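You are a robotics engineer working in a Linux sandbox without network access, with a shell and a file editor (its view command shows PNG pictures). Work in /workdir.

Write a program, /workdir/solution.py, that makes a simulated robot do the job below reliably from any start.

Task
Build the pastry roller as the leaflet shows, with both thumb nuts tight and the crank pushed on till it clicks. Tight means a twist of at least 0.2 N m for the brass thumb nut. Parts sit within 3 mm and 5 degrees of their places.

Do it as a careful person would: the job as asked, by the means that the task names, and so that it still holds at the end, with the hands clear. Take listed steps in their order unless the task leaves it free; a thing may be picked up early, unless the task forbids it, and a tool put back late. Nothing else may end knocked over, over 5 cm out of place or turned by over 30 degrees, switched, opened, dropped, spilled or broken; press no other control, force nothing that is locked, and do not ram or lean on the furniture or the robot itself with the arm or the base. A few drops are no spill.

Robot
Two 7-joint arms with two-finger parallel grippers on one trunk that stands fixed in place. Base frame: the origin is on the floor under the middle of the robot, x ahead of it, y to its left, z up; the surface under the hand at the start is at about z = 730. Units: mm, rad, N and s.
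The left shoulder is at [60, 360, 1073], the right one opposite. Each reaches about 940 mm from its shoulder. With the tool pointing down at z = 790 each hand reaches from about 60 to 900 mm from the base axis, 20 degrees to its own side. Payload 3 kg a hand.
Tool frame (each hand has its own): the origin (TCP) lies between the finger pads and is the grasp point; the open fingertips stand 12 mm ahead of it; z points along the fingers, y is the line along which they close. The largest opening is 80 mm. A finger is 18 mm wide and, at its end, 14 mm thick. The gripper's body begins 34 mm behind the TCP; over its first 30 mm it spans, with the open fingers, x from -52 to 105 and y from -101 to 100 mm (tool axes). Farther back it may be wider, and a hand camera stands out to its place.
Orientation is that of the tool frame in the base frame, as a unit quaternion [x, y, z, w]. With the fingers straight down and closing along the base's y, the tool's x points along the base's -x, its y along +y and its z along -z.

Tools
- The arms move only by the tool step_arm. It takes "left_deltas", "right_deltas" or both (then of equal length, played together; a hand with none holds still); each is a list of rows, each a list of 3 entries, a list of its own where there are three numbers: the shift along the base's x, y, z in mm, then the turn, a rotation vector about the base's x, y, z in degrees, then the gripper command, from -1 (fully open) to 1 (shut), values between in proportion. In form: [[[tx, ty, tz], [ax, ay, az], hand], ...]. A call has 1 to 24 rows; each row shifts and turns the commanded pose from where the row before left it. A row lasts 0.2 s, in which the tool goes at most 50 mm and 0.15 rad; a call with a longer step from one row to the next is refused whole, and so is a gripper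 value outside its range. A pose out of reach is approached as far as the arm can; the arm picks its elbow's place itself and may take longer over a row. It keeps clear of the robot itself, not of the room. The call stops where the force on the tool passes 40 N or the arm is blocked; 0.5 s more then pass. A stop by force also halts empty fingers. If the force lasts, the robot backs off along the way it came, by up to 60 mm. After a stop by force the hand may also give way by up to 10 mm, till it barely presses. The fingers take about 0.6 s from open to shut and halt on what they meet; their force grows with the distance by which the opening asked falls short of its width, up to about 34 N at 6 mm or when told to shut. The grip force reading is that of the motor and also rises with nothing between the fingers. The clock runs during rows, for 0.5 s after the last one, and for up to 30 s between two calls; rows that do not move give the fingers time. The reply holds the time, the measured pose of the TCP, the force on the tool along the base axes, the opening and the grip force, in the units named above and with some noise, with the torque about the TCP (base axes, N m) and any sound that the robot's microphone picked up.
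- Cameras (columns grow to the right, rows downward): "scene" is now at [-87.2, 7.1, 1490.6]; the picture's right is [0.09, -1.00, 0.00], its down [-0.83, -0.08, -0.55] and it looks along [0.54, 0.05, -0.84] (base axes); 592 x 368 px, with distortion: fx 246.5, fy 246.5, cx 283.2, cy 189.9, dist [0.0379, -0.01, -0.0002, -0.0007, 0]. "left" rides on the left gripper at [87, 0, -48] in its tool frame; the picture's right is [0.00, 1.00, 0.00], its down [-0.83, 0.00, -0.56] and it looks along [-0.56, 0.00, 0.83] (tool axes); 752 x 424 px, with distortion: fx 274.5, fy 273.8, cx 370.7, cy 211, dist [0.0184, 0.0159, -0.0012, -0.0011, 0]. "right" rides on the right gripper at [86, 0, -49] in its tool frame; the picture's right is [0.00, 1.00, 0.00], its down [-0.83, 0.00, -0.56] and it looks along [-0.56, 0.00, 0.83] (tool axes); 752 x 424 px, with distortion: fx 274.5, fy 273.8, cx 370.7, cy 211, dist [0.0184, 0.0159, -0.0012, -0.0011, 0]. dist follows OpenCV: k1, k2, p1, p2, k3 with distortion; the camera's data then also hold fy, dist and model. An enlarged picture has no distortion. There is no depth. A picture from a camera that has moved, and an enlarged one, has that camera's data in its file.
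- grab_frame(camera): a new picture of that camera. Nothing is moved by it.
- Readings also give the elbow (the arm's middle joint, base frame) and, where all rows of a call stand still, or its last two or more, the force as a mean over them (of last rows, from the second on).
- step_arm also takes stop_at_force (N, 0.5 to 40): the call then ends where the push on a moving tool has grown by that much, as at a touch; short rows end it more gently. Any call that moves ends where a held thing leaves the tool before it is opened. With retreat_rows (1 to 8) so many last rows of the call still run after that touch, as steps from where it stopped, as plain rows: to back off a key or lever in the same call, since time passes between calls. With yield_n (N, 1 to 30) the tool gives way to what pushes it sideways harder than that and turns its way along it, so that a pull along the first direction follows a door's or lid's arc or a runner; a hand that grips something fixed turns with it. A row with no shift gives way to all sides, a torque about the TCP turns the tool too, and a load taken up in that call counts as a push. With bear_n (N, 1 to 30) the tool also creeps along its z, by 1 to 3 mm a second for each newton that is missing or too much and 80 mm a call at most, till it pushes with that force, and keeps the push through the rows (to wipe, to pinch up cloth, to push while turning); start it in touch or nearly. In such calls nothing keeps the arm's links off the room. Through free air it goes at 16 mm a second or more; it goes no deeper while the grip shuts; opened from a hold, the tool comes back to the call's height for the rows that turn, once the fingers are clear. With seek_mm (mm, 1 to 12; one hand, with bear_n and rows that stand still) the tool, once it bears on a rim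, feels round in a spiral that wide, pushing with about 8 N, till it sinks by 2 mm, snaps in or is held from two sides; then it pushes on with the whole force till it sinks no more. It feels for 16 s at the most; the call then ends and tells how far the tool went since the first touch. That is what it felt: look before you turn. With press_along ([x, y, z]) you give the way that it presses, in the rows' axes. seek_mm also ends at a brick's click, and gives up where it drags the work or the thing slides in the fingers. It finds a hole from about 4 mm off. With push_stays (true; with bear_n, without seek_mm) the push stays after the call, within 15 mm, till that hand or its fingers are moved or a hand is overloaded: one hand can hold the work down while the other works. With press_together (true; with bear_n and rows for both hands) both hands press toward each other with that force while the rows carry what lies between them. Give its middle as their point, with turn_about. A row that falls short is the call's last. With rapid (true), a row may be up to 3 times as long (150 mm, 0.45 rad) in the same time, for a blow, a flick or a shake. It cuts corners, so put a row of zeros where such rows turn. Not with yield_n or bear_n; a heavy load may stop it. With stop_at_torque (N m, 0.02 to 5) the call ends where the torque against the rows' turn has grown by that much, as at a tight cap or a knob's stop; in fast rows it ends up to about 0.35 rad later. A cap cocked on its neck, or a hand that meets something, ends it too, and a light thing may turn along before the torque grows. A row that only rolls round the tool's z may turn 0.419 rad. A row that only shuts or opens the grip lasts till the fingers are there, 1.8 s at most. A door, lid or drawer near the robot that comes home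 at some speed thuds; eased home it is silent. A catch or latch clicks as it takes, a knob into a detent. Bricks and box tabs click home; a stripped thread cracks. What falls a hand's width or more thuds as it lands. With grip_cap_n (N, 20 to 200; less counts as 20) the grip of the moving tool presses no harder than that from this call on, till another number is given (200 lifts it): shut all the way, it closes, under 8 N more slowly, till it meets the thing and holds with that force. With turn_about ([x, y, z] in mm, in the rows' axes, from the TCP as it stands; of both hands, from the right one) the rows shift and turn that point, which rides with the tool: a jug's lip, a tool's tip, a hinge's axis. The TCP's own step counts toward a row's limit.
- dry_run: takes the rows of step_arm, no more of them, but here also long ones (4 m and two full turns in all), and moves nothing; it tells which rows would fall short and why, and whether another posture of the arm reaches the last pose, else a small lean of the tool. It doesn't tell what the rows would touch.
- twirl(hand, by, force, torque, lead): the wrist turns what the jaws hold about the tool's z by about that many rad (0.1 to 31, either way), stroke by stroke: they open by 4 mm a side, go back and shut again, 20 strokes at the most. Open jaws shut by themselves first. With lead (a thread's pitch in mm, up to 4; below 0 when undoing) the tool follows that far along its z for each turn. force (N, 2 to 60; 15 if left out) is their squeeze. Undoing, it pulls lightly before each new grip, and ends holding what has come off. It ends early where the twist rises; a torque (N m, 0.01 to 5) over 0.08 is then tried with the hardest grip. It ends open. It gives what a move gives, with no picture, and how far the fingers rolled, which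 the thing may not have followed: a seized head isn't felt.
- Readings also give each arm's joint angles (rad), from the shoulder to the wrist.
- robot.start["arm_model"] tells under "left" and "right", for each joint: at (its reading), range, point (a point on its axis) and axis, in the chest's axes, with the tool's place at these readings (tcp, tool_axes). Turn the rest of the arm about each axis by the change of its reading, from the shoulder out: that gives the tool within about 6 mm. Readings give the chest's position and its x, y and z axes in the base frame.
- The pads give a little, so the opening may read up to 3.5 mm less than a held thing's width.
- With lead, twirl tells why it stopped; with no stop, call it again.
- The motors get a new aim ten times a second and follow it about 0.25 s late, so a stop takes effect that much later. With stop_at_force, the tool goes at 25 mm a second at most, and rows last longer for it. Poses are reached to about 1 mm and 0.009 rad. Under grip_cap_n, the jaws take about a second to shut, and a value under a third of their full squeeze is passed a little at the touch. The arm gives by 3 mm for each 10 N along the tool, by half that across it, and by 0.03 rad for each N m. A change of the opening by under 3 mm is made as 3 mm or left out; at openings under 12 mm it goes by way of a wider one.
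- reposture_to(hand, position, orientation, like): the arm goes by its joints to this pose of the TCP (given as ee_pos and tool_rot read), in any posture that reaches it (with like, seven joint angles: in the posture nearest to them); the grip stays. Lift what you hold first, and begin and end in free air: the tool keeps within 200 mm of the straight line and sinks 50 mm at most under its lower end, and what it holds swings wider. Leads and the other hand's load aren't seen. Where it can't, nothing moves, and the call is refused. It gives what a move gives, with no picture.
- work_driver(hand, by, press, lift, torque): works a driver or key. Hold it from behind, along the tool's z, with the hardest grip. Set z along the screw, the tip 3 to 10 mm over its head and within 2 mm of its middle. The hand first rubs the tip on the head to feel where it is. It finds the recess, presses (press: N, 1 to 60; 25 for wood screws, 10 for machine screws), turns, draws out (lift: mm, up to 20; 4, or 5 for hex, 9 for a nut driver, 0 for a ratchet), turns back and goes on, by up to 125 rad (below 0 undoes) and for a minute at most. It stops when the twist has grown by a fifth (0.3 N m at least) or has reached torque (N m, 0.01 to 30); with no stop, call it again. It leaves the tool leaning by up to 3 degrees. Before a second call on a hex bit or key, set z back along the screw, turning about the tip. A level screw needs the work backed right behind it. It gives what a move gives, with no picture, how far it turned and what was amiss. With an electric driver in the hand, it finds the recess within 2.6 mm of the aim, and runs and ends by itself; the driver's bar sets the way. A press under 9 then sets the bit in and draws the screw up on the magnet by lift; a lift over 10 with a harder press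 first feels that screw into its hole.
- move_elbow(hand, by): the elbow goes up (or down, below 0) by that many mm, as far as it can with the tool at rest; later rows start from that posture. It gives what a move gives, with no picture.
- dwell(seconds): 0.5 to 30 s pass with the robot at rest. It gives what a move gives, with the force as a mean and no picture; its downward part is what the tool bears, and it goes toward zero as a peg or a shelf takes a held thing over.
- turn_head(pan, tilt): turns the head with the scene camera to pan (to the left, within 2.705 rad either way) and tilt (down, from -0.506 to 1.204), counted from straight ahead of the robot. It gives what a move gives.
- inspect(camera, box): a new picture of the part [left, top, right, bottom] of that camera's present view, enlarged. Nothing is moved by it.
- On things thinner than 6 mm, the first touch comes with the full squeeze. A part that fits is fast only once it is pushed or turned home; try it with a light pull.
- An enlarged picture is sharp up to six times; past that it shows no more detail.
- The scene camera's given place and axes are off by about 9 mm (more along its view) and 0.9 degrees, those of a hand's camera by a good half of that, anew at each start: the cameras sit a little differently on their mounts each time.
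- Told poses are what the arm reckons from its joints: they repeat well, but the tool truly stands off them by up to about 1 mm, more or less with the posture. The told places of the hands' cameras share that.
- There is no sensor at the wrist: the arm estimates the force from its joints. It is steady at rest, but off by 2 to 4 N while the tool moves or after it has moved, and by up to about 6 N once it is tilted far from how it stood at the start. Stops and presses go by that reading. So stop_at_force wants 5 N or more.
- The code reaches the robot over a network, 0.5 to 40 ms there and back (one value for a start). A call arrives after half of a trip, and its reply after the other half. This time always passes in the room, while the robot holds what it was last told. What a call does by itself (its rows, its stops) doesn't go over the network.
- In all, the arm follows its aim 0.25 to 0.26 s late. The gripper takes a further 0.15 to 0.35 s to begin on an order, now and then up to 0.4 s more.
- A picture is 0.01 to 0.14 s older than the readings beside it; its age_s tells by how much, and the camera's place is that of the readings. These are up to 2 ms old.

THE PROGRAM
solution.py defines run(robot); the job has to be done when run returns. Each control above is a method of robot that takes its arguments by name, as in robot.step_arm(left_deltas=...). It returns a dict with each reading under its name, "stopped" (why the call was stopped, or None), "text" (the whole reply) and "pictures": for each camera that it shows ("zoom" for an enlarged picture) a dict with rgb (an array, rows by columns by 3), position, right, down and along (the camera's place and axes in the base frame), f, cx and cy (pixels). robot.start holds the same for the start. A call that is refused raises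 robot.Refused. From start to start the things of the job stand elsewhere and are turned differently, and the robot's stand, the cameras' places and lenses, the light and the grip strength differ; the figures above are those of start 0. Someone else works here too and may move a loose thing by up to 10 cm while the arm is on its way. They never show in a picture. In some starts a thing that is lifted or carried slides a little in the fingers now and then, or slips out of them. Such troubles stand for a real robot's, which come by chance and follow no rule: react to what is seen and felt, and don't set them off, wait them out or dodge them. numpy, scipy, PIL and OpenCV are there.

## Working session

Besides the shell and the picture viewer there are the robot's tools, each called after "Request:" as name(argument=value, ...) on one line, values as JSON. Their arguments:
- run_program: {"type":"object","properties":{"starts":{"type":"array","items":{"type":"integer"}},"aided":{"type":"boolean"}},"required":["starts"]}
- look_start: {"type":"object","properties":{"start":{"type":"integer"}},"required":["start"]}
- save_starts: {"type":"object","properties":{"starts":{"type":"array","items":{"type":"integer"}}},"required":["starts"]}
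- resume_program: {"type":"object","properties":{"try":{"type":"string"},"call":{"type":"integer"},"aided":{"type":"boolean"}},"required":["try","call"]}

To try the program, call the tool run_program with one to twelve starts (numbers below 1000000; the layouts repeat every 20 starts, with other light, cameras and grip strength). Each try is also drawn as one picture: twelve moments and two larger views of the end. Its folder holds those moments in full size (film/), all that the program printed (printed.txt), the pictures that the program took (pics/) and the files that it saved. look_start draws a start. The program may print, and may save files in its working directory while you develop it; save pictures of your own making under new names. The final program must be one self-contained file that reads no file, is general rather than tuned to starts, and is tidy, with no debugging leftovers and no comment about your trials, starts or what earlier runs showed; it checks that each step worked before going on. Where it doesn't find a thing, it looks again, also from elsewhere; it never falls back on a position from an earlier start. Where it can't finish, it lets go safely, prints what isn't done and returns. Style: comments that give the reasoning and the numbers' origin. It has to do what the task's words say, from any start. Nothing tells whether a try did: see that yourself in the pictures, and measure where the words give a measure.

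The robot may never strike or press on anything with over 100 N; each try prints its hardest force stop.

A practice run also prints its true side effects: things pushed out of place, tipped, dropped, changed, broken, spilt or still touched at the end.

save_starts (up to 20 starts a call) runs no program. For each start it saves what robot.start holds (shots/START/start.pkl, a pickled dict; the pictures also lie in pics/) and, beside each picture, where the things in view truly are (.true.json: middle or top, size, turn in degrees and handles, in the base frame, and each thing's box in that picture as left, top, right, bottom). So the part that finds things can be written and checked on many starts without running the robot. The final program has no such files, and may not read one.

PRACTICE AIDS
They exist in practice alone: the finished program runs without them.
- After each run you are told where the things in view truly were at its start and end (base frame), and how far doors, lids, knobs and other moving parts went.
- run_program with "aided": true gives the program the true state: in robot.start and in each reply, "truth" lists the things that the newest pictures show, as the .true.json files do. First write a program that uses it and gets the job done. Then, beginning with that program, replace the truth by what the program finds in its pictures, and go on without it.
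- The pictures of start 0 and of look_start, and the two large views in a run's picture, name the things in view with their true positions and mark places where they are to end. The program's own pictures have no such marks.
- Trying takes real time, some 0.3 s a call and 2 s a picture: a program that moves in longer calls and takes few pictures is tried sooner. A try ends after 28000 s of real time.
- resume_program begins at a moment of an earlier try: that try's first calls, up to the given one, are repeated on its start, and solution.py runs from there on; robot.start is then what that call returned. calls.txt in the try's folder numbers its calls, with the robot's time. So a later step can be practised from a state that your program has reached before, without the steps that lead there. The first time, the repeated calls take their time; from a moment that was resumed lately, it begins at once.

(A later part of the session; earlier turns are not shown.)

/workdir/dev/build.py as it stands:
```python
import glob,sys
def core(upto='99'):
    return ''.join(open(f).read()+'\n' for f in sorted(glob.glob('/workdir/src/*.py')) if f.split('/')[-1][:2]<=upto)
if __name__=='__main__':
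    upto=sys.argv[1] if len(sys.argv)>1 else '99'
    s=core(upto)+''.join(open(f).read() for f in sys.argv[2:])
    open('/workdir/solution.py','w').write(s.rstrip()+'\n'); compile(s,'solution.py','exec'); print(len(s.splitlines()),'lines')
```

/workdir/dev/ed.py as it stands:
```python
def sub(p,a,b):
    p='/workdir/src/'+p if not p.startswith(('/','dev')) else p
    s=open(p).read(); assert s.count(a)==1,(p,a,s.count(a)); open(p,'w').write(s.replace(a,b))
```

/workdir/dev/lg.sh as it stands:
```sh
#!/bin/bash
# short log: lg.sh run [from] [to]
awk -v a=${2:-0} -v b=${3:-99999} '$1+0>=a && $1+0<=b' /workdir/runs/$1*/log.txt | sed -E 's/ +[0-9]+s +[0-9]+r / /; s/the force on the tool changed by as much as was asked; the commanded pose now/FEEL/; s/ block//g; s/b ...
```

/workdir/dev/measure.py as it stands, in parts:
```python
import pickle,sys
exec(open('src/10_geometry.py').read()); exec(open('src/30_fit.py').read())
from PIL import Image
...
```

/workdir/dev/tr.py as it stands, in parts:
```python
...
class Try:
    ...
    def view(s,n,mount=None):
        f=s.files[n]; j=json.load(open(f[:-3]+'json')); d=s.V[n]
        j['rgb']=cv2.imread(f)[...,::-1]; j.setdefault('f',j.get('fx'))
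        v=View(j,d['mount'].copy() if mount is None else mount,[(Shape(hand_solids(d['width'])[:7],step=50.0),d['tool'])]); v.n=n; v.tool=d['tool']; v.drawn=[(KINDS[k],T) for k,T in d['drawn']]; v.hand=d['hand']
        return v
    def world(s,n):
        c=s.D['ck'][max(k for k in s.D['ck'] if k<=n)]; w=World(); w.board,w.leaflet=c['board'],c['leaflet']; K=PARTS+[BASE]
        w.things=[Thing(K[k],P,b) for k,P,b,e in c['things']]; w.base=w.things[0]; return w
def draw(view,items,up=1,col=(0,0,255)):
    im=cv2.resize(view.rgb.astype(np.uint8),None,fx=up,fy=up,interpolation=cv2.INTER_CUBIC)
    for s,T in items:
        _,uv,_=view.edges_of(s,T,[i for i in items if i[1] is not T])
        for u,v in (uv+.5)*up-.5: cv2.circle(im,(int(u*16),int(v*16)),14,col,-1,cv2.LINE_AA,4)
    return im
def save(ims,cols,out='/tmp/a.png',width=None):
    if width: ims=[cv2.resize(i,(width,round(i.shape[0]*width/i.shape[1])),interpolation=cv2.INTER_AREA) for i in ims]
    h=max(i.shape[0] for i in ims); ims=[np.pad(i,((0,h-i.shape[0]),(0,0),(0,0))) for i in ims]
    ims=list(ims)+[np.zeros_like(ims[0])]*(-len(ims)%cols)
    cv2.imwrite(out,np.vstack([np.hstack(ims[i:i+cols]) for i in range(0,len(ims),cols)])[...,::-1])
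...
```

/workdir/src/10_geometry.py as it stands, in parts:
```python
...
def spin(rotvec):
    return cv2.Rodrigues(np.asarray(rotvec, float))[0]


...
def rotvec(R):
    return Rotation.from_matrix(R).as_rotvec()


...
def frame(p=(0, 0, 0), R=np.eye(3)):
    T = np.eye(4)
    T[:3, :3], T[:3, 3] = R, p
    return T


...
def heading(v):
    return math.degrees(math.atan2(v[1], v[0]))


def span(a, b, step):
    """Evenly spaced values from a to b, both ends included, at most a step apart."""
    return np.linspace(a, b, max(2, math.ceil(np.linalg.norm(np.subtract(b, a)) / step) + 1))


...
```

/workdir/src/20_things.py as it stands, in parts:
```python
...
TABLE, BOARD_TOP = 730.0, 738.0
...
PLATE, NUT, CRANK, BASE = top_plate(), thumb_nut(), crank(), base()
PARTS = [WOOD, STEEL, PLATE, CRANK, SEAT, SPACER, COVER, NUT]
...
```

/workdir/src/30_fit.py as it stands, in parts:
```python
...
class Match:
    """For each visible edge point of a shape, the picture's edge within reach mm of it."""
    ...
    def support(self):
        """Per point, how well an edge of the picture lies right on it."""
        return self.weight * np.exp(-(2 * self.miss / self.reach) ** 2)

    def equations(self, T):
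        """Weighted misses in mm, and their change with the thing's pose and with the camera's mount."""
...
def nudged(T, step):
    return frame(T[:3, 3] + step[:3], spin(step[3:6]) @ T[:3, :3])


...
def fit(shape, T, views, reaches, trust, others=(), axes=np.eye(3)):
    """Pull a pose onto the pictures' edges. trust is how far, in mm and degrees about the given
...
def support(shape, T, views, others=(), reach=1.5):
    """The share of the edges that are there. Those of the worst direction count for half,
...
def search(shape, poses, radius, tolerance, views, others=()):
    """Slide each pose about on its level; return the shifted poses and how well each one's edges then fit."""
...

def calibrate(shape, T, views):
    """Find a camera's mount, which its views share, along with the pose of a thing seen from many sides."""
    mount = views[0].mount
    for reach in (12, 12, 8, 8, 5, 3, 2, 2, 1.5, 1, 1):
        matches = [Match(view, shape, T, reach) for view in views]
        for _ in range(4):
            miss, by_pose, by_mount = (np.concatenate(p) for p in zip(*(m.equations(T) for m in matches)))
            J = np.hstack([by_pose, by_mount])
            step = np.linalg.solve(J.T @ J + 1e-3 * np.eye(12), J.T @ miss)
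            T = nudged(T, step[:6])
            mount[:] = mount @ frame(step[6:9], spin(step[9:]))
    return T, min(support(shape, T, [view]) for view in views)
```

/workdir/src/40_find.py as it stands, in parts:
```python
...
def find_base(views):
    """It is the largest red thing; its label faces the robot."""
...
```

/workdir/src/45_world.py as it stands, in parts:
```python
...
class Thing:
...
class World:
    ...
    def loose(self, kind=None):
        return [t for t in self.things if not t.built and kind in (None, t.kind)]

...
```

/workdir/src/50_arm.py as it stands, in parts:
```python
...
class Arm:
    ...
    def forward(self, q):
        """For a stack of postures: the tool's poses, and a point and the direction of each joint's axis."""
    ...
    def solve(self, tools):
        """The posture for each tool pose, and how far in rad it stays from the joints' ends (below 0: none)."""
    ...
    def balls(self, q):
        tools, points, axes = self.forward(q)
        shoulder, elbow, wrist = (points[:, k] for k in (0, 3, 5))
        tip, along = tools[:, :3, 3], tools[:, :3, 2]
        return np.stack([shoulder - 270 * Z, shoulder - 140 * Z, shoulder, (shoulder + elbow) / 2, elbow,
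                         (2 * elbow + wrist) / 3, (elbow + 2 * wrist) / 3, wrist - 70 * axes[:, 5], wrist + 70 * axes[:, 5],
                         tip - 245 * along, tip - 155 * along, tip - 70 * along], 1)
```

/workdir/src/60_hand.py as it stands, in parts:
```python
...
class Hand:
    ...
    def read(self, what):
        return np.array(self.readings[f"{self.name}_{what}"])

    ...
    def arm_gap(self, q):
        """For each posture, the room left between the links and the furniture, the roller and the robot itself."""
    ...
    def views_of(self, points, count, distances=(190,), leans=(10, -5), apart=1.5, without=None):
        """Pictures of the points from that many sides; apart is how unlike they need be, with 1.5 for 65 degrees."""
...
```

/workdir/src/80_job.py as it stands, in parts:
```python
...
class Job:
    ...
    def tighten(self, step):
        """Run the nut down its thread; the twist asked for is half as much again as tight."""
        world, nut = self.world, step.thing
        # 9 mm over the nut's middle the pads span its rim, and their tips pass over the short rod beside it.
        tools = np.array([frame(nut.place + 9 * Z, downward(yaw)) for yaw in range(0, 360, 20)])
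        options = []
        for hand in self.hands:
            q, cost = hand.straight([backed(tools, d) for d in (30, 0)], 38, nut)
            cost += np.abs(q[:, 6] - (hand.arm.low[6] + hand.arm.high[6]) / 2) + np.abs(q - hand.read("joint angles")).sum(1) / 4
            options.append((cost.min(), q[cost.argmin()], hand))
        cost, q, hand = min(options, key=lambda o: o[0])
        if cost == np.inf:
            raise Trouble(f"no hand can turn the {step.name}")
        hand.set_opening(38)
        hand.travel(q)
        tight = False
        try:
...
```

View /workdir/runs/024_start23/film.png

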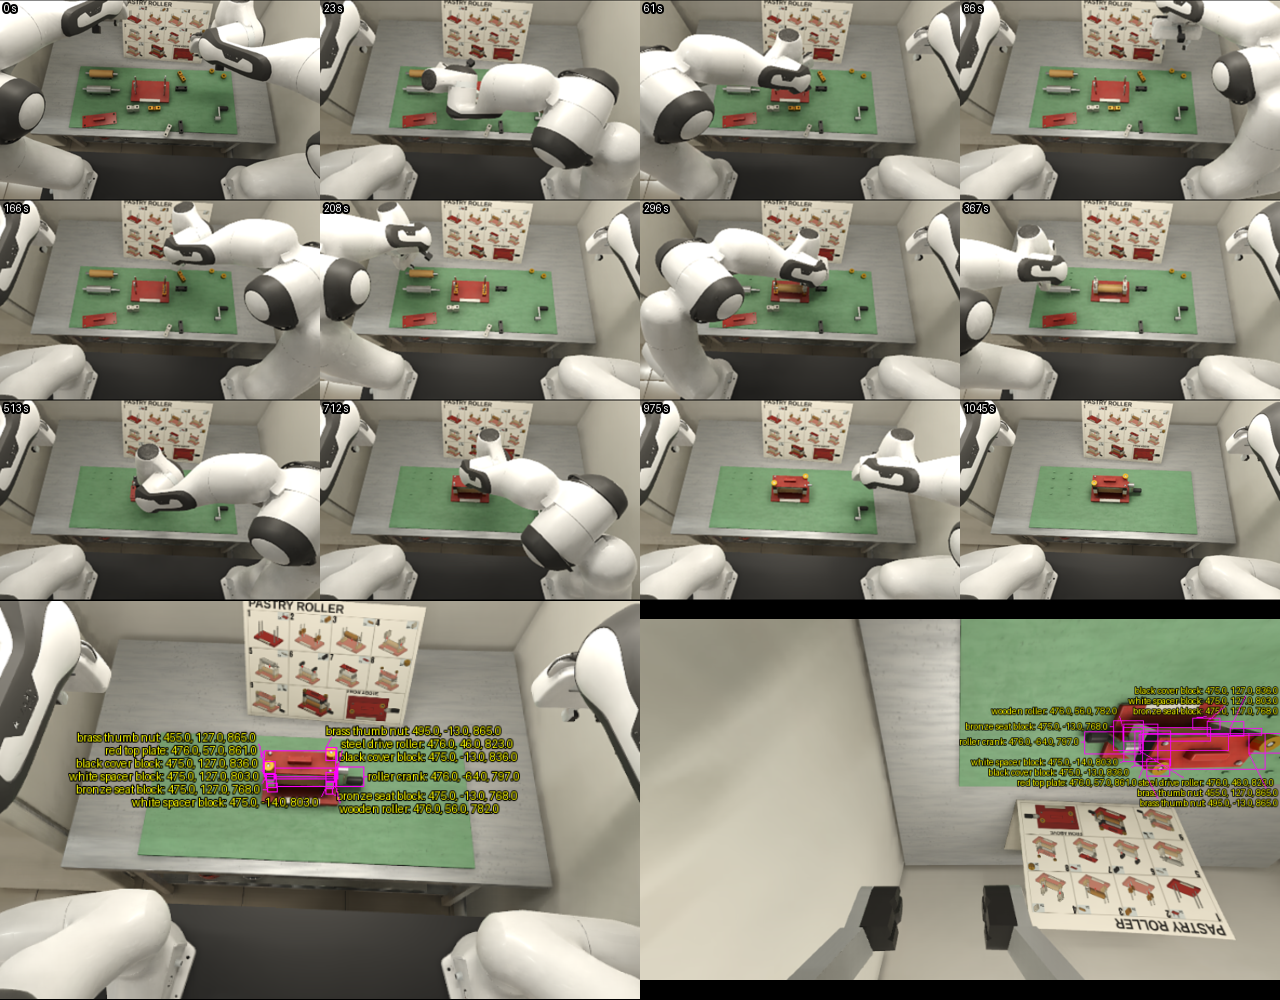

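```bash
cd /workdir && bash dev/lg.sh 024_start20 290 | grep -v ckpt | head -14 | cut -c1-150; echo; bash dev/lg.sh 024_start24 0 110 | grep -v ckpt | cut -c1-250 | head -8; bash dev/lg.sh 024_start24 110 | grep -A3 -B3 "TROUBLE" | grep -v ckpt | head -30; echo; bash dev/lg.sh 024_start26 | grep -A12 -B3 "TROUBLE" | grep -v ckpt | head -60
```

```text
 291 load [0.3 -0.3 0.1] [0.1 0.2 0.1] edges 0.70 fits 1 w 57.2
 291 slide_in True miss [-0.7 1. 0.9] F [1.6 0.3 0.]
 294 sought left black [-1.5 0.4 0.9] edges 0.80 [294]
 294 plan top plate [300.6 295.7 739.2] right w 13 lean 0 cost 0.9 -> top plate
 299 !! TROUBLE in examine reposture_to was refused: it found no way there; nothing moved
 299 plan top plate [300.6 295.7 739.2] right w 13 lean 0 cost 0.9 -> top plate
 300 !! TROUBLE in examine reposture_to was refused: it found no way there; nothing moved
 300 plan top plate [300.6 295.7 739.2] right w 13 lean 0 cost 0.9 -> top plate
 301 !! TROUBLE in examine reposture_to was refused: it found no way there; nothing moved
 301 plan top plate [300.6 295.7 739.2] right w 13 lean 0 cost 0.9 -> top plate
 302 !! TROUBLE in examine reposture_to was refused: it found no way there; nothing moved
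 302 plan top plate [300.6 295.7 739.2] right w 13 lean 0 cost 0.9 -> top plate
 303 !! TROUBLE in examine reposture_to was refused: it found no way there; nothing moved
 303 plan top plate [300.6 295.7 739.2] right w 13 lean 0 cost 0.9 -> top plate

 29 calibrate [423.4 5.9 742.] yaw -1.1 tilt 0.68 edges 0.11
 29 !! TROUBLE in get_bearings the right camera's pictures of the base don't agree
 55 calibrate [425.9 8.8 737.3] yaw 0.1 tilt 0.10 edges 0.57
 76 calibrate [424.6 5.9 740.4] yaw 0.1 tilt 0.30 edges 0.51
 98 base [0.7 0.1 -0.9] [-0. 0.1 -0.1] edges 0.53
 98 survey wooden [511 261 760]; steel [423 260 757]; top pl [293 172 740]; crank [295 -308 748]; bronze [547 -8 751]; bronze [580 -283 748] tilt 14; white [401 -375 757]
 98 plan bronze [546.6 -8. 751.5] right w 18 lean 0 cost 0.9 -> left bronze seat
 105 locate bronze [546. -7.1 751.3] tilt 0 edges 0.73 [101, 105]
 240 plan steel roller [422.6 260.4 757.1] left w 40 lean 0 cost 1.1 -> steel roller
 246 locate steel roller [417.1 258.2 757.4] tilt 0 edges 0.24 [244, 246]
 246 !! TROUBLE in examine the steel roller isn't where it was
 284 base [-0.6 -2.8 2.5] [-0.1 0.1 -0.1] edges 0.68
 284 survey steel [421 261 760]; top pl [292 173 741]; crank [296 -308 747]; black [460 -299 749]; black [415 -218 750]; thumb [358 -149 746]; thumb [249 -387 746]
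--
 440 sought right thumb nut [0.3 0.9 0.6] edges 0.79 [440]
 441 plan thumb nut [248.7 -386.6 746.4] left w 25.5 lean 20 cost 4.5 -> left thumb nut
 441 !! TROUBLE in examine the left camera can't get there
 441 plan thumb nut [248.7 -386.6 746.4] left w 25.5 lean 20 cost 4.5 -> left thumb nut
 441 !! TROUBLE in examine the left camera can't get there
 441 plan thumb nut [248.7 -386.6 746.4] left w 25.5 lean 20 cost 4.5 -> left thumb nut
 441 !! TROUBLE in examine the left camera can't get there
 441 plan thumb nut [248.7 -386.6 746.4] left w 25.5 lean 20 cost 4.5 -> left thumb nut
 441 !! TROUBLE in examine the left camera can't get there
 441 plan thumb nut [248.7 -386.6 746.4] left w 25.5 lean 20 cost 4.5 -> left thumb nut
 441 !! TROUBLE in examine the left camera can't get there
 441 plan thumb nut [248.7 -386.6 746.4] left w 25.5 lean 20 cost 4.5 -> left thumb nut
 441 !! TROUBLE in examine the left camera can't get there
 441 plan thumb nut [248.7 -386.6 746.4] left w 25.5 lean 20 cost 4.5 -> left thumb nut
 441 !! TROUBLE in examine the left camera can't get there
 441 plan thumb nut [248.7 -386.6 746.4] left w 25.5 lean 20 cost 4.5 -> left thumb nut
 441 !! TROUBLE in examine the left camera can't get there
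 441 plan thumb nut [248.7 -386.6 746.4] left w 25.5 lean 20 cost 4.5 -> left thumb nut
 441 !! TROUBLE in examine the left camera can't get there
 441 plan thumb nut [248.7 -386.6 746.4] left w 25.5 lean 20 cost 4.5 -> left thumb nut
 441 !! TROUBLE in examine the left camera can't get there
 441 plan thumb nut [248.7 -386.6 746.4] left w 25.5 lean 20 cost 4.5 -> left thumb nut
 441 !! TROUBLE in examine the left camera can't get there
 441 plan thumb nut [248.7 -386.6 746.4] left w 25.5 lean 20 cost 4.5 -> left thumb nut

 162 locate white [525.6 -208.9 758.5] tilt 0 edges 0.81 [158, 162]
 162 plan white [525.6 -208.9 758.5] right w 18 lean 0 cost 0.6 -> left white spacer
 172 taken w 17.6 look edges 0.85
 173 !! TROUBLE in seat the white has slipped out
 174 sought left white [-0.5 0.8 1.] edges 0.12 [174]
 178 sought left white [6.1 0.9 2.9] edges 0.28 [176, 178]
 218 base [0.5 -0.1 0.3] [-0. -0.1 -0.] edges 0.73
 218 survey steel [423 262 758]; top pl [281 179 739]; crank [295 -308 748]; white [538 -113 747] tilt 90; white [572 -379 757] tilt 13; black [232 -64 751]; black [379 -
 218 plan white [572. -378.9 756.9] right w 18 lean 3 cost 0.5 -> right white spacer
 225 locate white [571.8 -378.7 757.3] tilt 12 edges 0.65 [221, 225]
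 225 plan white [571.8 -378.7 757.3] right w 18 lean 2 cost 0.5 -> right white spacer
 234 taken w 17.9 look edges 0.83
 238 load [1.4 -0.1 0.] [0.1 -0.5 0.5] edges 0.82 fits 1 w 17.9
 239 base [-1.7 -0. -0.7] [-0.1 0.2 -0.3] edges 0.68
 244 load [-0.1 0.4 -0.3] [-0.1 -0.1 0.1] edges 0.82 fits 1 w 17.9
--
 475 plan thumb nut [396.3 -136.8 747.4] left w 25.5 lean 10 cost 1.5 -> right thumb nut
 484 locate thumb nut [397.2 -137.5 748.3] tilt 0 edges 0.79 [480, 484]
 484 plan thumb nut [397.2 -137.5 748.3] left w 25.5 lean 10 cost 1.3 -> right thumb nut
 490 !! TROUBLE in take the thumb nut has slipped out
 513 base [0.8 -0.1 0.1] [-0.2 0.3 0.1] edges 0.58
 513 survey crank [293 -309 750]; thumb [391 -141 748]
 513 plan thumb nut [391.4 -140.7 748.] left w 25.5 lean 10 cost 1.4 -> right thumb nut
 521 locate thumb nut [393. -140.5 748.8] tilt 0 edges 0.76 [517, 521]
 521 plan thumb nut [393. -140.5 748.8] left w 25.5 lean 10 cost 1.2 -> right thumb nut
 530 taken w 25.4 look edges 0.77
 533 load [-2.4 1. 0.4] [0.6 -0.1 0.1] edges 0.77 fits 1 w 25.0
 534 base [1.1 -0.5 0.] [0.1 -0.2 0.2] edges 0.64
 536 * step_arm left stopped in row 19 (left hand): FEEL l [444.4 -62.3 881.8] [0. 1. -0.5] 
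 537 load [-0.2 0.2 -0.] [-0.1 -0.1 -0.] edges 0.78 fits 1 w 24.6
 537 slide_in True miss [7.4 1. 0.2] F [0. 1. -0.5]
```

```bash
cd /workdir && export OMP_NUM_THREADS=1 && cat > /tmp/q3.py <<'E'
exec(open('/workdir/dev/tr.py').read().split("if __name__")[0])
t=Try('024_start24'); ns=sorted(t.V); print(ns[:40],[t.V[n]['hand'][0] for n in ns[:40]])
c=t.D['ck'][min(t.D['ck'])]; 
for h in c['hands']: print(h['mount'][:3,3],np.degrees(rotvec(h['mount'][:3,:3])))
m={h:np.eye(4) for h in('left','right')}
ov=[t.view(n,m[t.V[n]['hand']]) for n in ns[:4]]
B=find_base(ov); print('first',B[:3,3],heading(B[:3,0]))
vs=[t.view(n,m['right']) for n in ns[4:12]]
ims=[draw(v,[(BASE.shape,B)]) for v in vs[:3]]
T,e=calibrate(BASE.shape,B,vs); print(T[:3,3],e,[round(support(BASE.shape,T,[v]),2) for v in vs],m['right'][:3,3],np.degrees(rotvec(m['right'][:3,:3])))
ims+=[draw(v,[(BASE.shape,T)]) for v in vs[:3]]
save(ims,3,width=500)
for r in ('020_start1','024_start20','024_start23','024_start26'):
    t=Try(r); c=t.D['ck'][min(t.D['ck'])]
    print(r,[(h['mount'][:3,3],np.degrees(rotvec(h['mount'][:3,:3]))) for h in c['hands']])
E
python /tmp/q3.py
```

```text
[4, 6, 9, 11, 13, 15, 17, 19, 21, 24, 26, 29, 32, 34, 37, 39, 41, 43, 45, 47, 49, 51, 53, 55, 59, 61, 63, 65, 68, 72, 74, 76, 78, 81, 83, 85, 88, 90, 92, 94] ['l', 'l', 'r', 'r', 'r', 'r', 'r', 'r', 'r', 'r', 'r', 'r', 'l', 'l', 'r', 'r', 'r', 'r', 'r', 'r', 'r', 'r', 'r', 'r', 'l', 'l', 'l', 'l', 'l', 'l', 'l', 'l', 'l', 'l', 'l', 'l', 'r', 'r', 'r', 'r']
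[-0.86  4.9  12.22] [-0.04  0.12 -0.16]
[ 4.18  4.88 11.05] [-0.41  0.12  0.25]
first [414.62   3.23 740.97] -0.10771420384388398
[423.42   5.87 741.97] 0.11298016770907732 [np.float64(0.76), np.float64(0.23), np.float64(0.58), np.float64(0.35), np.float64(0.2), np.float64(0.23), np.float64(0.12), np.float64(0.11)] [2.64 0.   5.36] [-0.99  0.    1.44]
020_start1 [(array([-0.89,  1.26,  7.79]), array([ 0.09,  0.06, -0.2 ])), (array([ 0.86, -0.51,  6.28]), array([-0.13, -0.06, -0.19]))]
024_start20 [(array([ 0.86,  1.89, -0.61]), array([ 0.21, -0.26, -0.13])), (array([-1.67,  1.5 ,  2.32]), array([ 0.24, -0.42, -0.18]))]
024_start23 [(array([ 5.57, -8.11,  4.66]), array([-0.03, -0.09, -0.12])), (array([ 5.74, -3.82,  1.59]), array([-0.16,  0.24,  0.26]))]
024_start26 [(array([4.38, 0.7 , 1.79]), array([ 0.35,  0.38, -0.22])), (array([  0.22,  -0.47, -11.09]), array([-0.28, -0.62,  0.2 ]))]
```

View /tmp/a.png

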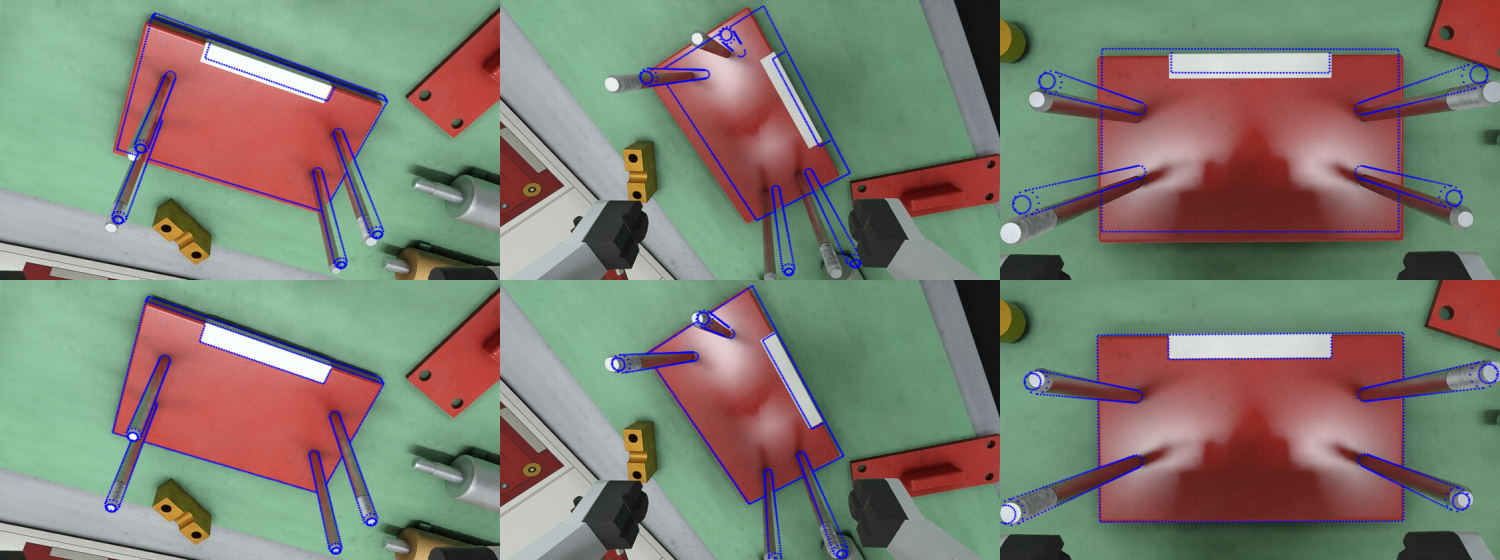

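```bash
cd /workdir && export OMP_NUM_THREADS=1 && python - <<'E'
exec(open('dev/ed.py').read())
s=open('src/30_fit.py').read()
a=s.index('def calibrate(')
s=s[:a]+'''def calibrate(shape, T, views):
    """Find a camera's mount, which its views share, along with the pose of a thing that stands on the board.

    The mount may be off by some 15 mm, too much to tell edges apart, so each view is first fitted alone.
    """
    mount = views[0].mount
    poses = [fit(shape, search(shape, [T], 25, 4, [view])[0][0], [view], (12, 8, 8, 5, 3), (20, 20, 20, 1, 1, 1))[0] for view in views]
    for reach in (8, 8, 5, 3, 2, 2, 1.5, 1, 1):
        matches = [Match(view, shape, pose, reach) for view, pose in zip(views, poses)]
        for _ in range(6):
            miss, by_pose, by_mount = (np.concatenate(p) for p in zip(*(m.equations(T) for m in matches)))
            # From above, a higher thing and a lower camera look much alike, so the thing's height is held.
            J = np.vstack([np.hstack([by_pose, by_mount]), 30 * np.eye(12)[2]])
            step = np.linalg.solve(J.T @ J + 1e-3 * np.eye(12), J.T @ np.r_[miss, 30 * (BOARD_TOP - T[2, 3])])
            T = nudged(T, step[:6])
            mount[:] = mount @ frame(step[6:9], spin(step[9:]))
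        poses = [T] * len(views)
    return T, min(support(shape, T, [view]) for view in views)
'''
open('src/30_fit.py','w').write(s)
E
cat > /tmp/q3.py <<'E'
exec(open('/workdir/dev/tr.py').read().split("if __name__")[0])
rng=np.random.default_rng(int(sys.argv[1]))
for r in sys.argv[2:]:
    t=Try(r); ns=sorted(t.V); c=t.D['ck'][min(t.D['ck'])]; true={h:x['mount'] for h,x in zip(('left','right'),c['hands'])}
    sets=[('right',ns[4:12]),('left',ns[24:32] if '24_start24' in r else ns[12:20])]
    for trial in range(3):
        d=[np.r_[rng.normal(0,1,3)*(6,6,10),np.radians(rng.normal(0,.6,3))] for _ in range(2)]
        m={h:np.eye(4) if trial==0 else true[h]@frame(e[:3],spin(e[3:])) for h,e in zip(('left','right'),d)}
        B=find_base([t.view(n,m[t.V[n]['hand']]) for n in ns[:4]]); out=[]
        for h,nn in sets:
            t0=time.time(); vs=[t.view(n,m[h]) for n in nn]; B,e=calibrate(BASE.shape,B,vs)
            out.append(f"{h[0]} {B[:3,3].round(1)} e {e:.2f} dm {(m[h]-true[h])[:3,3].round(1)} {time.time()-t0:.0f}s")
        print(r,trial,*out,flush=True)
E
python /tmp/q3.py 1 024_start24 020_start1 024_start20 > /tmp/o1 & python /tmp/q3.py 2 024_start23 024_start26 > /tmp/o2; wait; cat /tmp/o1 /tmp/o2
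```

```text
024_start24 0 r [426.    8.9 738. ] e 0.56 dm [-0.5  0.3 -1. ] 1s l [424.5   6.  738. ] e 0.48 dm [ 0.8 -1.   1.7] 1s
024_start24 1 r [426.    8.9 738. ] e 0.56 dm [-0.5  0.3 -1. ] 1s l [424.5   6.  738. ] e 0.48 dm [ 0.7 -1.   1.7] 1s
024_start24 2 r [426.    8.9 738. ] e 0.55 dm [-0.5  0.4 -1. ] 1s l [424.5   6.  738. ] e 0.47 dm [ 0.7 -1.1  1.7] 1s
020_start1 0 r [523.1   8.1 738. ] e 0.57 dm [-0.   0.3 -0.6] 1s l [525.3   7.2 738. ] e 0.60 dm [-0. -0.  0.] 1s
020_start1 1 r [523.1   8.1 738. ] e 0.57 dm [-0.   0.3 -0.6] 1s l [525.3   7.2 738. ] e 0.60 dm [ 0.  -0.   0.1] 1s
020_start1 2 r [523.1   8.1 738. ] e 0.58 dm [-0.   0.3 -0.6] 1s l [525.3   7.2 738. ] e 0.60 dm [-0. -0.  0.] 1s
024_start20 0 r [425.4  55.  738. ] e 0.52 dm [ 0.  -0.   0.1] 1s l [423.5  57.4 738. ] e 0.39 dm [-0.2 -0.4  0.1] 1s
024_start20 1 r [425.4  55.  738. ] e 0.53 dm [-0.  -0.   0.1] 1s l [423.5  57.4 738. ] e 0.38 dm [-0.2 -0.3  0.1] 1s
024_start20 2 r [425.4  55.  738. ] e 0.52 dm [ 0.  -0.   0.1] 1s l [423.5  57.4 738. ] e 0.39 dm [-0.2 -0.4  0.1] 1s
024_start23 0 r [474.2  56.6 738. ] e 0.56 dm [-0.1  0.2 -0.7] 1s l [475.3  58.  738. ] e 0.50 dm [ 0.1 -1.2  1.5] 1s
024_start23 1 r [474.2  56.6 738. ] e 0.56 dm [-0.1  0.2 -0.7] 1s l [475.3  58.  738. ] e 0.49 dm [ 0.1 -1.2  1.5] 1s
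024_start23 2 r [474.2  56.6 738. ] e 0.55 dm [-0.1  0.2 -0.7] 1s l [475.3  58.  738. ] e 0.51 dm [ 0.1 -1.2  1.5] 1s
024_start26 0 r [424.1   7.  738. ] e 0.59 dm [-0.   0.   0.3] 1s l [426.2   6.7 738. ] e 0.65 dm [-0.  -0.7  0.8] 1s
024_start26 1 r [424.1   7.  738. ] e 0.59 dm [-0.   0.   0.3] 1s l [426.1   6.7 738. ] e 0.65 dm [ 0.  -0.7  0.9] 1s
024_start26 2 r [424.1   7.  738. ] e 0.59 dm [-0.   0.   0.3] 1s l [426.2   6.7 738. ] e 0.65 dm [ 0.  -0.7  0.9] 1s
```

```bash
cd /workdir && export OMP_NUM_THREADS=1 && sed -n 293,305p runs/024_start20/calls.txt | tr '\n' ';'; cat > dev/mock.py <<'E'
exec(open('/workdir/dev/tr.py').read().split("if __name__")[0])
class Mock:
    """Kinematic stand-in: moves happen at once, pictures are grey."""
    class Refused(Exception): pass
    def __init__(s,start): s.start=start; s.job=None; s.verbose=True
    def state(s,h,q):
        T=h.arm.forward(np.array(q)[None])[0][0]
        return {f'{h.name}_joint angles':list(q),f'{h.name}_ee_pos':T[:3,3],f'{h.name}_tool_rot':Rotation.from_matrix(T[:3,:3]).as_quat(),'stopped':None}
    def reposture_to(s,hand,position,orientation,like):
        h=getattr(s.job,hand); q=np.array(like)
        if s.verbose: print('  repost',hand,np.round(position),q.round(2),'armgap %.0f'%h.arm_gap(span(h.read('joint angles'),q,0.03)).min())
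        return s.state(h,q)
    def inspect(s,camera,box):
        if s.verbose: print('  picture',camera)
        return dict(pictures=dict(zoom=s.start['pictures'][camera]))
def job_at(t,n):
    m=Mock(t.D['start']); j=Job(m); m.job=j; c=t.D['ck'][n]; w=j.world; K=PARTS+[BASE]; w.board,w.leaflet=c['board'],c['leaflet']
    for k,P,b,e in c['things']: x=Thing(K[k],P,b); x.examined=e; w.things.append(x)
    w.base=w.things[0]
    for g,cg in zip(j.groups,c['steps']):
        for s,(d,i) in zip(g,cg): s.done,s.thing=d,None if i is None else w.things[i]
    for h,ch in zip(j.hands,c['hands']):
        h.mount[:]=ch['mount']; h.aim,h.opening=ch['aim'],ch['opening']; h.readings.update(m.state(h,h.arm.solve(h.aim[None])[0][0]))
    return j
E
cat > /tmp/q4.py <<'E'
exec(open('/workdir/dev/mock.py').read())
t=Try('024_start20'); j=job_at(t,294); th=j.world.loose(PLATE)[0]
print([h.read('joint angles') for h in j.hands],[h.home for h in j.hands])
j.right.views_of(th.skin + np.sign(th.skin - th.place) * 12, 2, (150 + PLATE.shape.radius,), without=th)
q=j.right.read('joint angles'); print(j.right.arm.balls(q[None])[0].round()); print(j.left.arm.balls(j.left.home[None])[0].round())
print([ (n,t.V[n]['tool'][:3,3].round()) for n in t.V if 294<n<303])
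E
python /tmp/q4.py
```

```text
293 480.6 s step_arm;294 480.6 s inspect;295 482.9 s reposture_to;296 483.8 s reposture_to;297 483.8 s inspect;298 484.7 s reposture_to;299 487.0 s reposture_to;300 488.2 s reposture_to;301 490.2 s reposture_to;302 491.4 s reposture_to;303 492.6 s reposture_to;304 493.7 s reposture_to;305 494.9 s reposture_to;[array([-0.18, -0.71, -0.  ,  2.39,  0.  ,  1.46, -0.18]), array([ 0.93,  0.39, -0.  ,  1.98, -0.01,  0.79, -0.65])] [array([-0.18, -0.71, -0.  ,  2.39,  0.  ,  1.46, -0.18]), array([-0.06, -0.72,  0.  ,  2.4 ,  0.  ,  1.47, -0.06])]
  repost right [310. 236. 923.] [ 1.13  0.43  0.04  1.89  0.05  0.75 -0.62] armgap 58
  repost right [310. 236. 893.] [ 1.13  0.48  0.04  1.9   0.05  0.69 -0.62] armgap 53
  picture right
  repost right [310. 236. 923.] [ 1.13  0.43  0.04  1.89  0.05  0.75 -0.62] armgap 53
  repost right [236. 201. 923.] [ 1.31  0.28 -0.04  2.13 -0.06  0.66  0.62] armgap 14
  repost right [254. 258. 893.] [ 1.31  0.49 -0.04  1.89 -0.05  0.69  0.62] armgap 8
  picture right
[[  60. -360.  803.]
 [  60. -360.  933.]
 [  60. -360. 1073.]
 [  90. -254. 1193.]
 [ 120. -148. 1314.]
 [ 153.  -45. 1240.]
 [ 185.   58. 1166.]
 [ 286.  144. 1096.]
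 [ 150.  179. 1089.]
 [ 238.  244. 1137.]
 [ 244.  249. 1047.]
 [ 249.  254.  962.]]
[[  60.  360.  803.]
 [  60.  360.  933.]
 [  60.  360. 1073.]
 [ -10.  347. 1220.]
 [ -81.  334. 1366.]
 [  47.  358. 1380.]
 [ 175.  381. 1393.]
 [ 316.  335. 1407.]
 [ 291.  473. 1407.]
 [ 390.  420. 1445.]
 [ 390.  420. 1355.]
 [ 390.  420. 1270.]]
[(297, array([310., 236., 893.]))]
```

```bash
cd /workdir && ls pics | head; ls runs/002_start0/pics | head -20; ls /tmp/*.png
```

```text
000_left.json
000_left.png
000_right.json
000_right.png
000_scene.json
000_scene.png
002_scene.json
002_scene.png
003_zoom.json
003_zoom.png
004_zoom.json
004_zoom.png
005_zoom.json
005_zoom.png
006_zoom.json
006_zoom.png
007_zoom.json
007_zoom.png
/tmp/a.png
/tmp/l.png
/tmp/m.png
/tmp/m0.png
/tmp/m1.png
```

View /tmp/l.png

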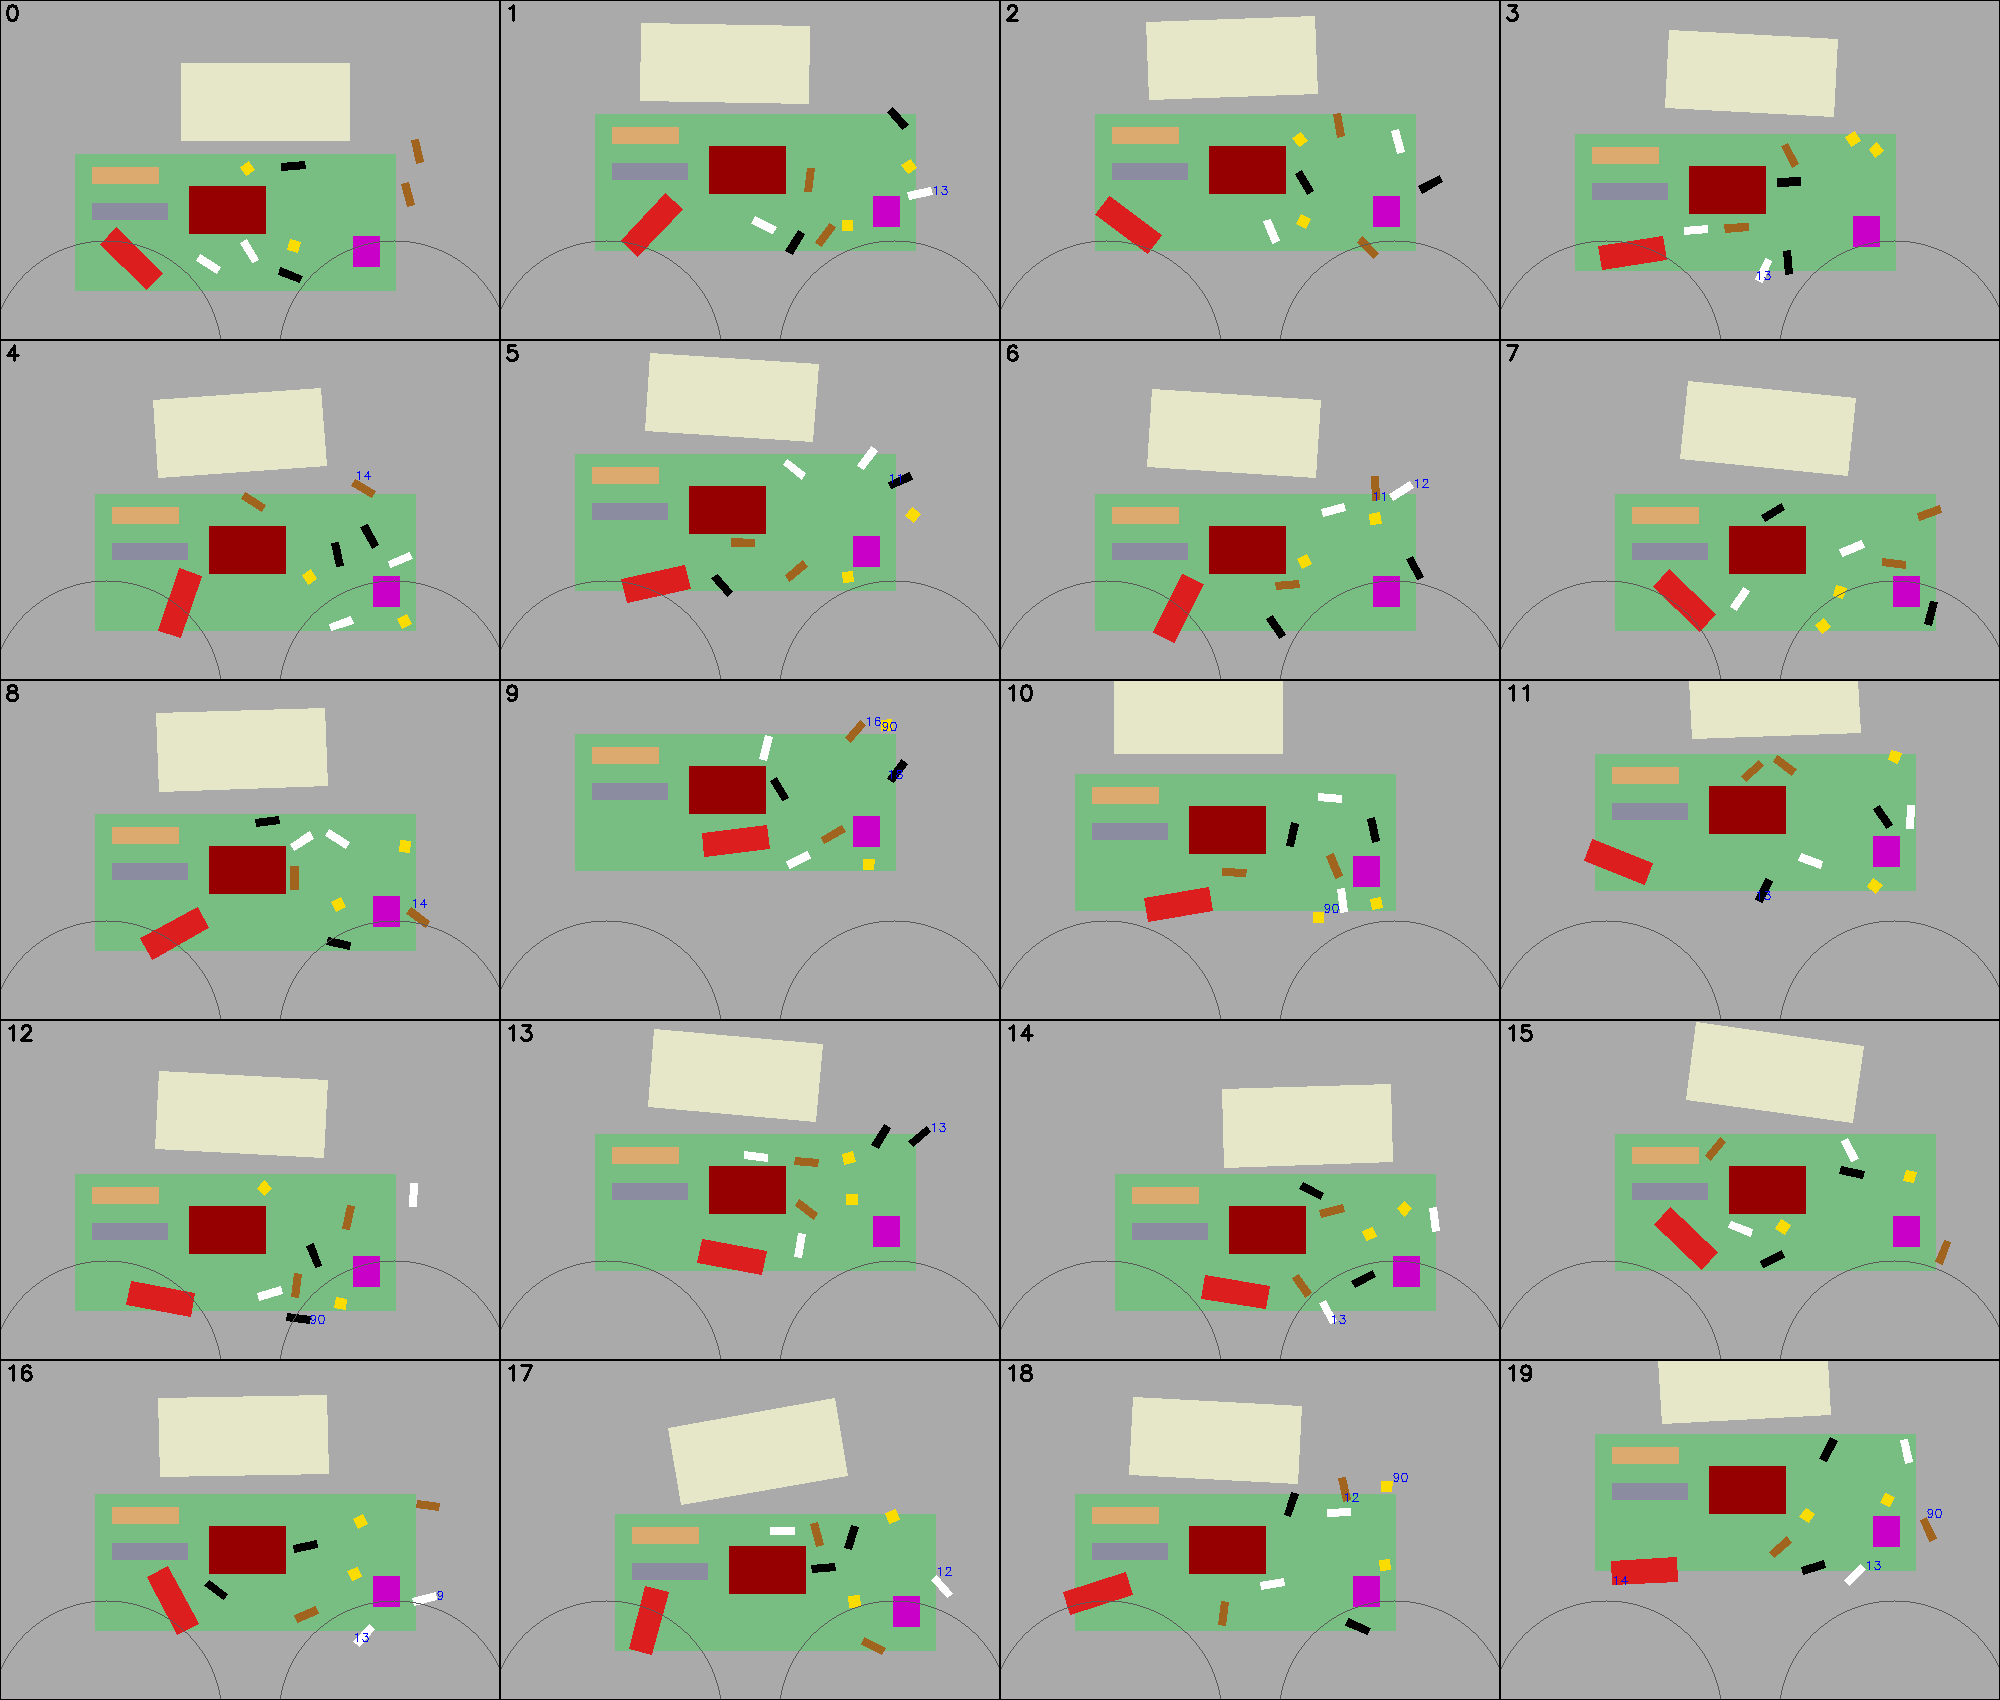

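```bash
cd /workdir && python - <<'E'
import cv2,numpy as np
ims=[cv2.imread(f'runs/002_start0/pics/00{k}_zoom.png') for k in (3,4,5,6)]
print([i.shape for i in ims])
ims=[cv2.resize(i,(700,round(i.shape[0]*700/i.shape[1]))) for i in ims]
h=max(i.shape[0] for i in ims); ims=[np.pad(i,((0,h-i.shape[0]),(0,0),(0,0))) for i in ims]
cv2.imwrite('/tmp/a.png',np.vstack([np.hstack(ims[:2]),np.hstack(ims[2:])]))
E
```

```text
[(373, 592, 3), (373, 592, 3), (373, 592, 3), (373, 592, 3)]
```

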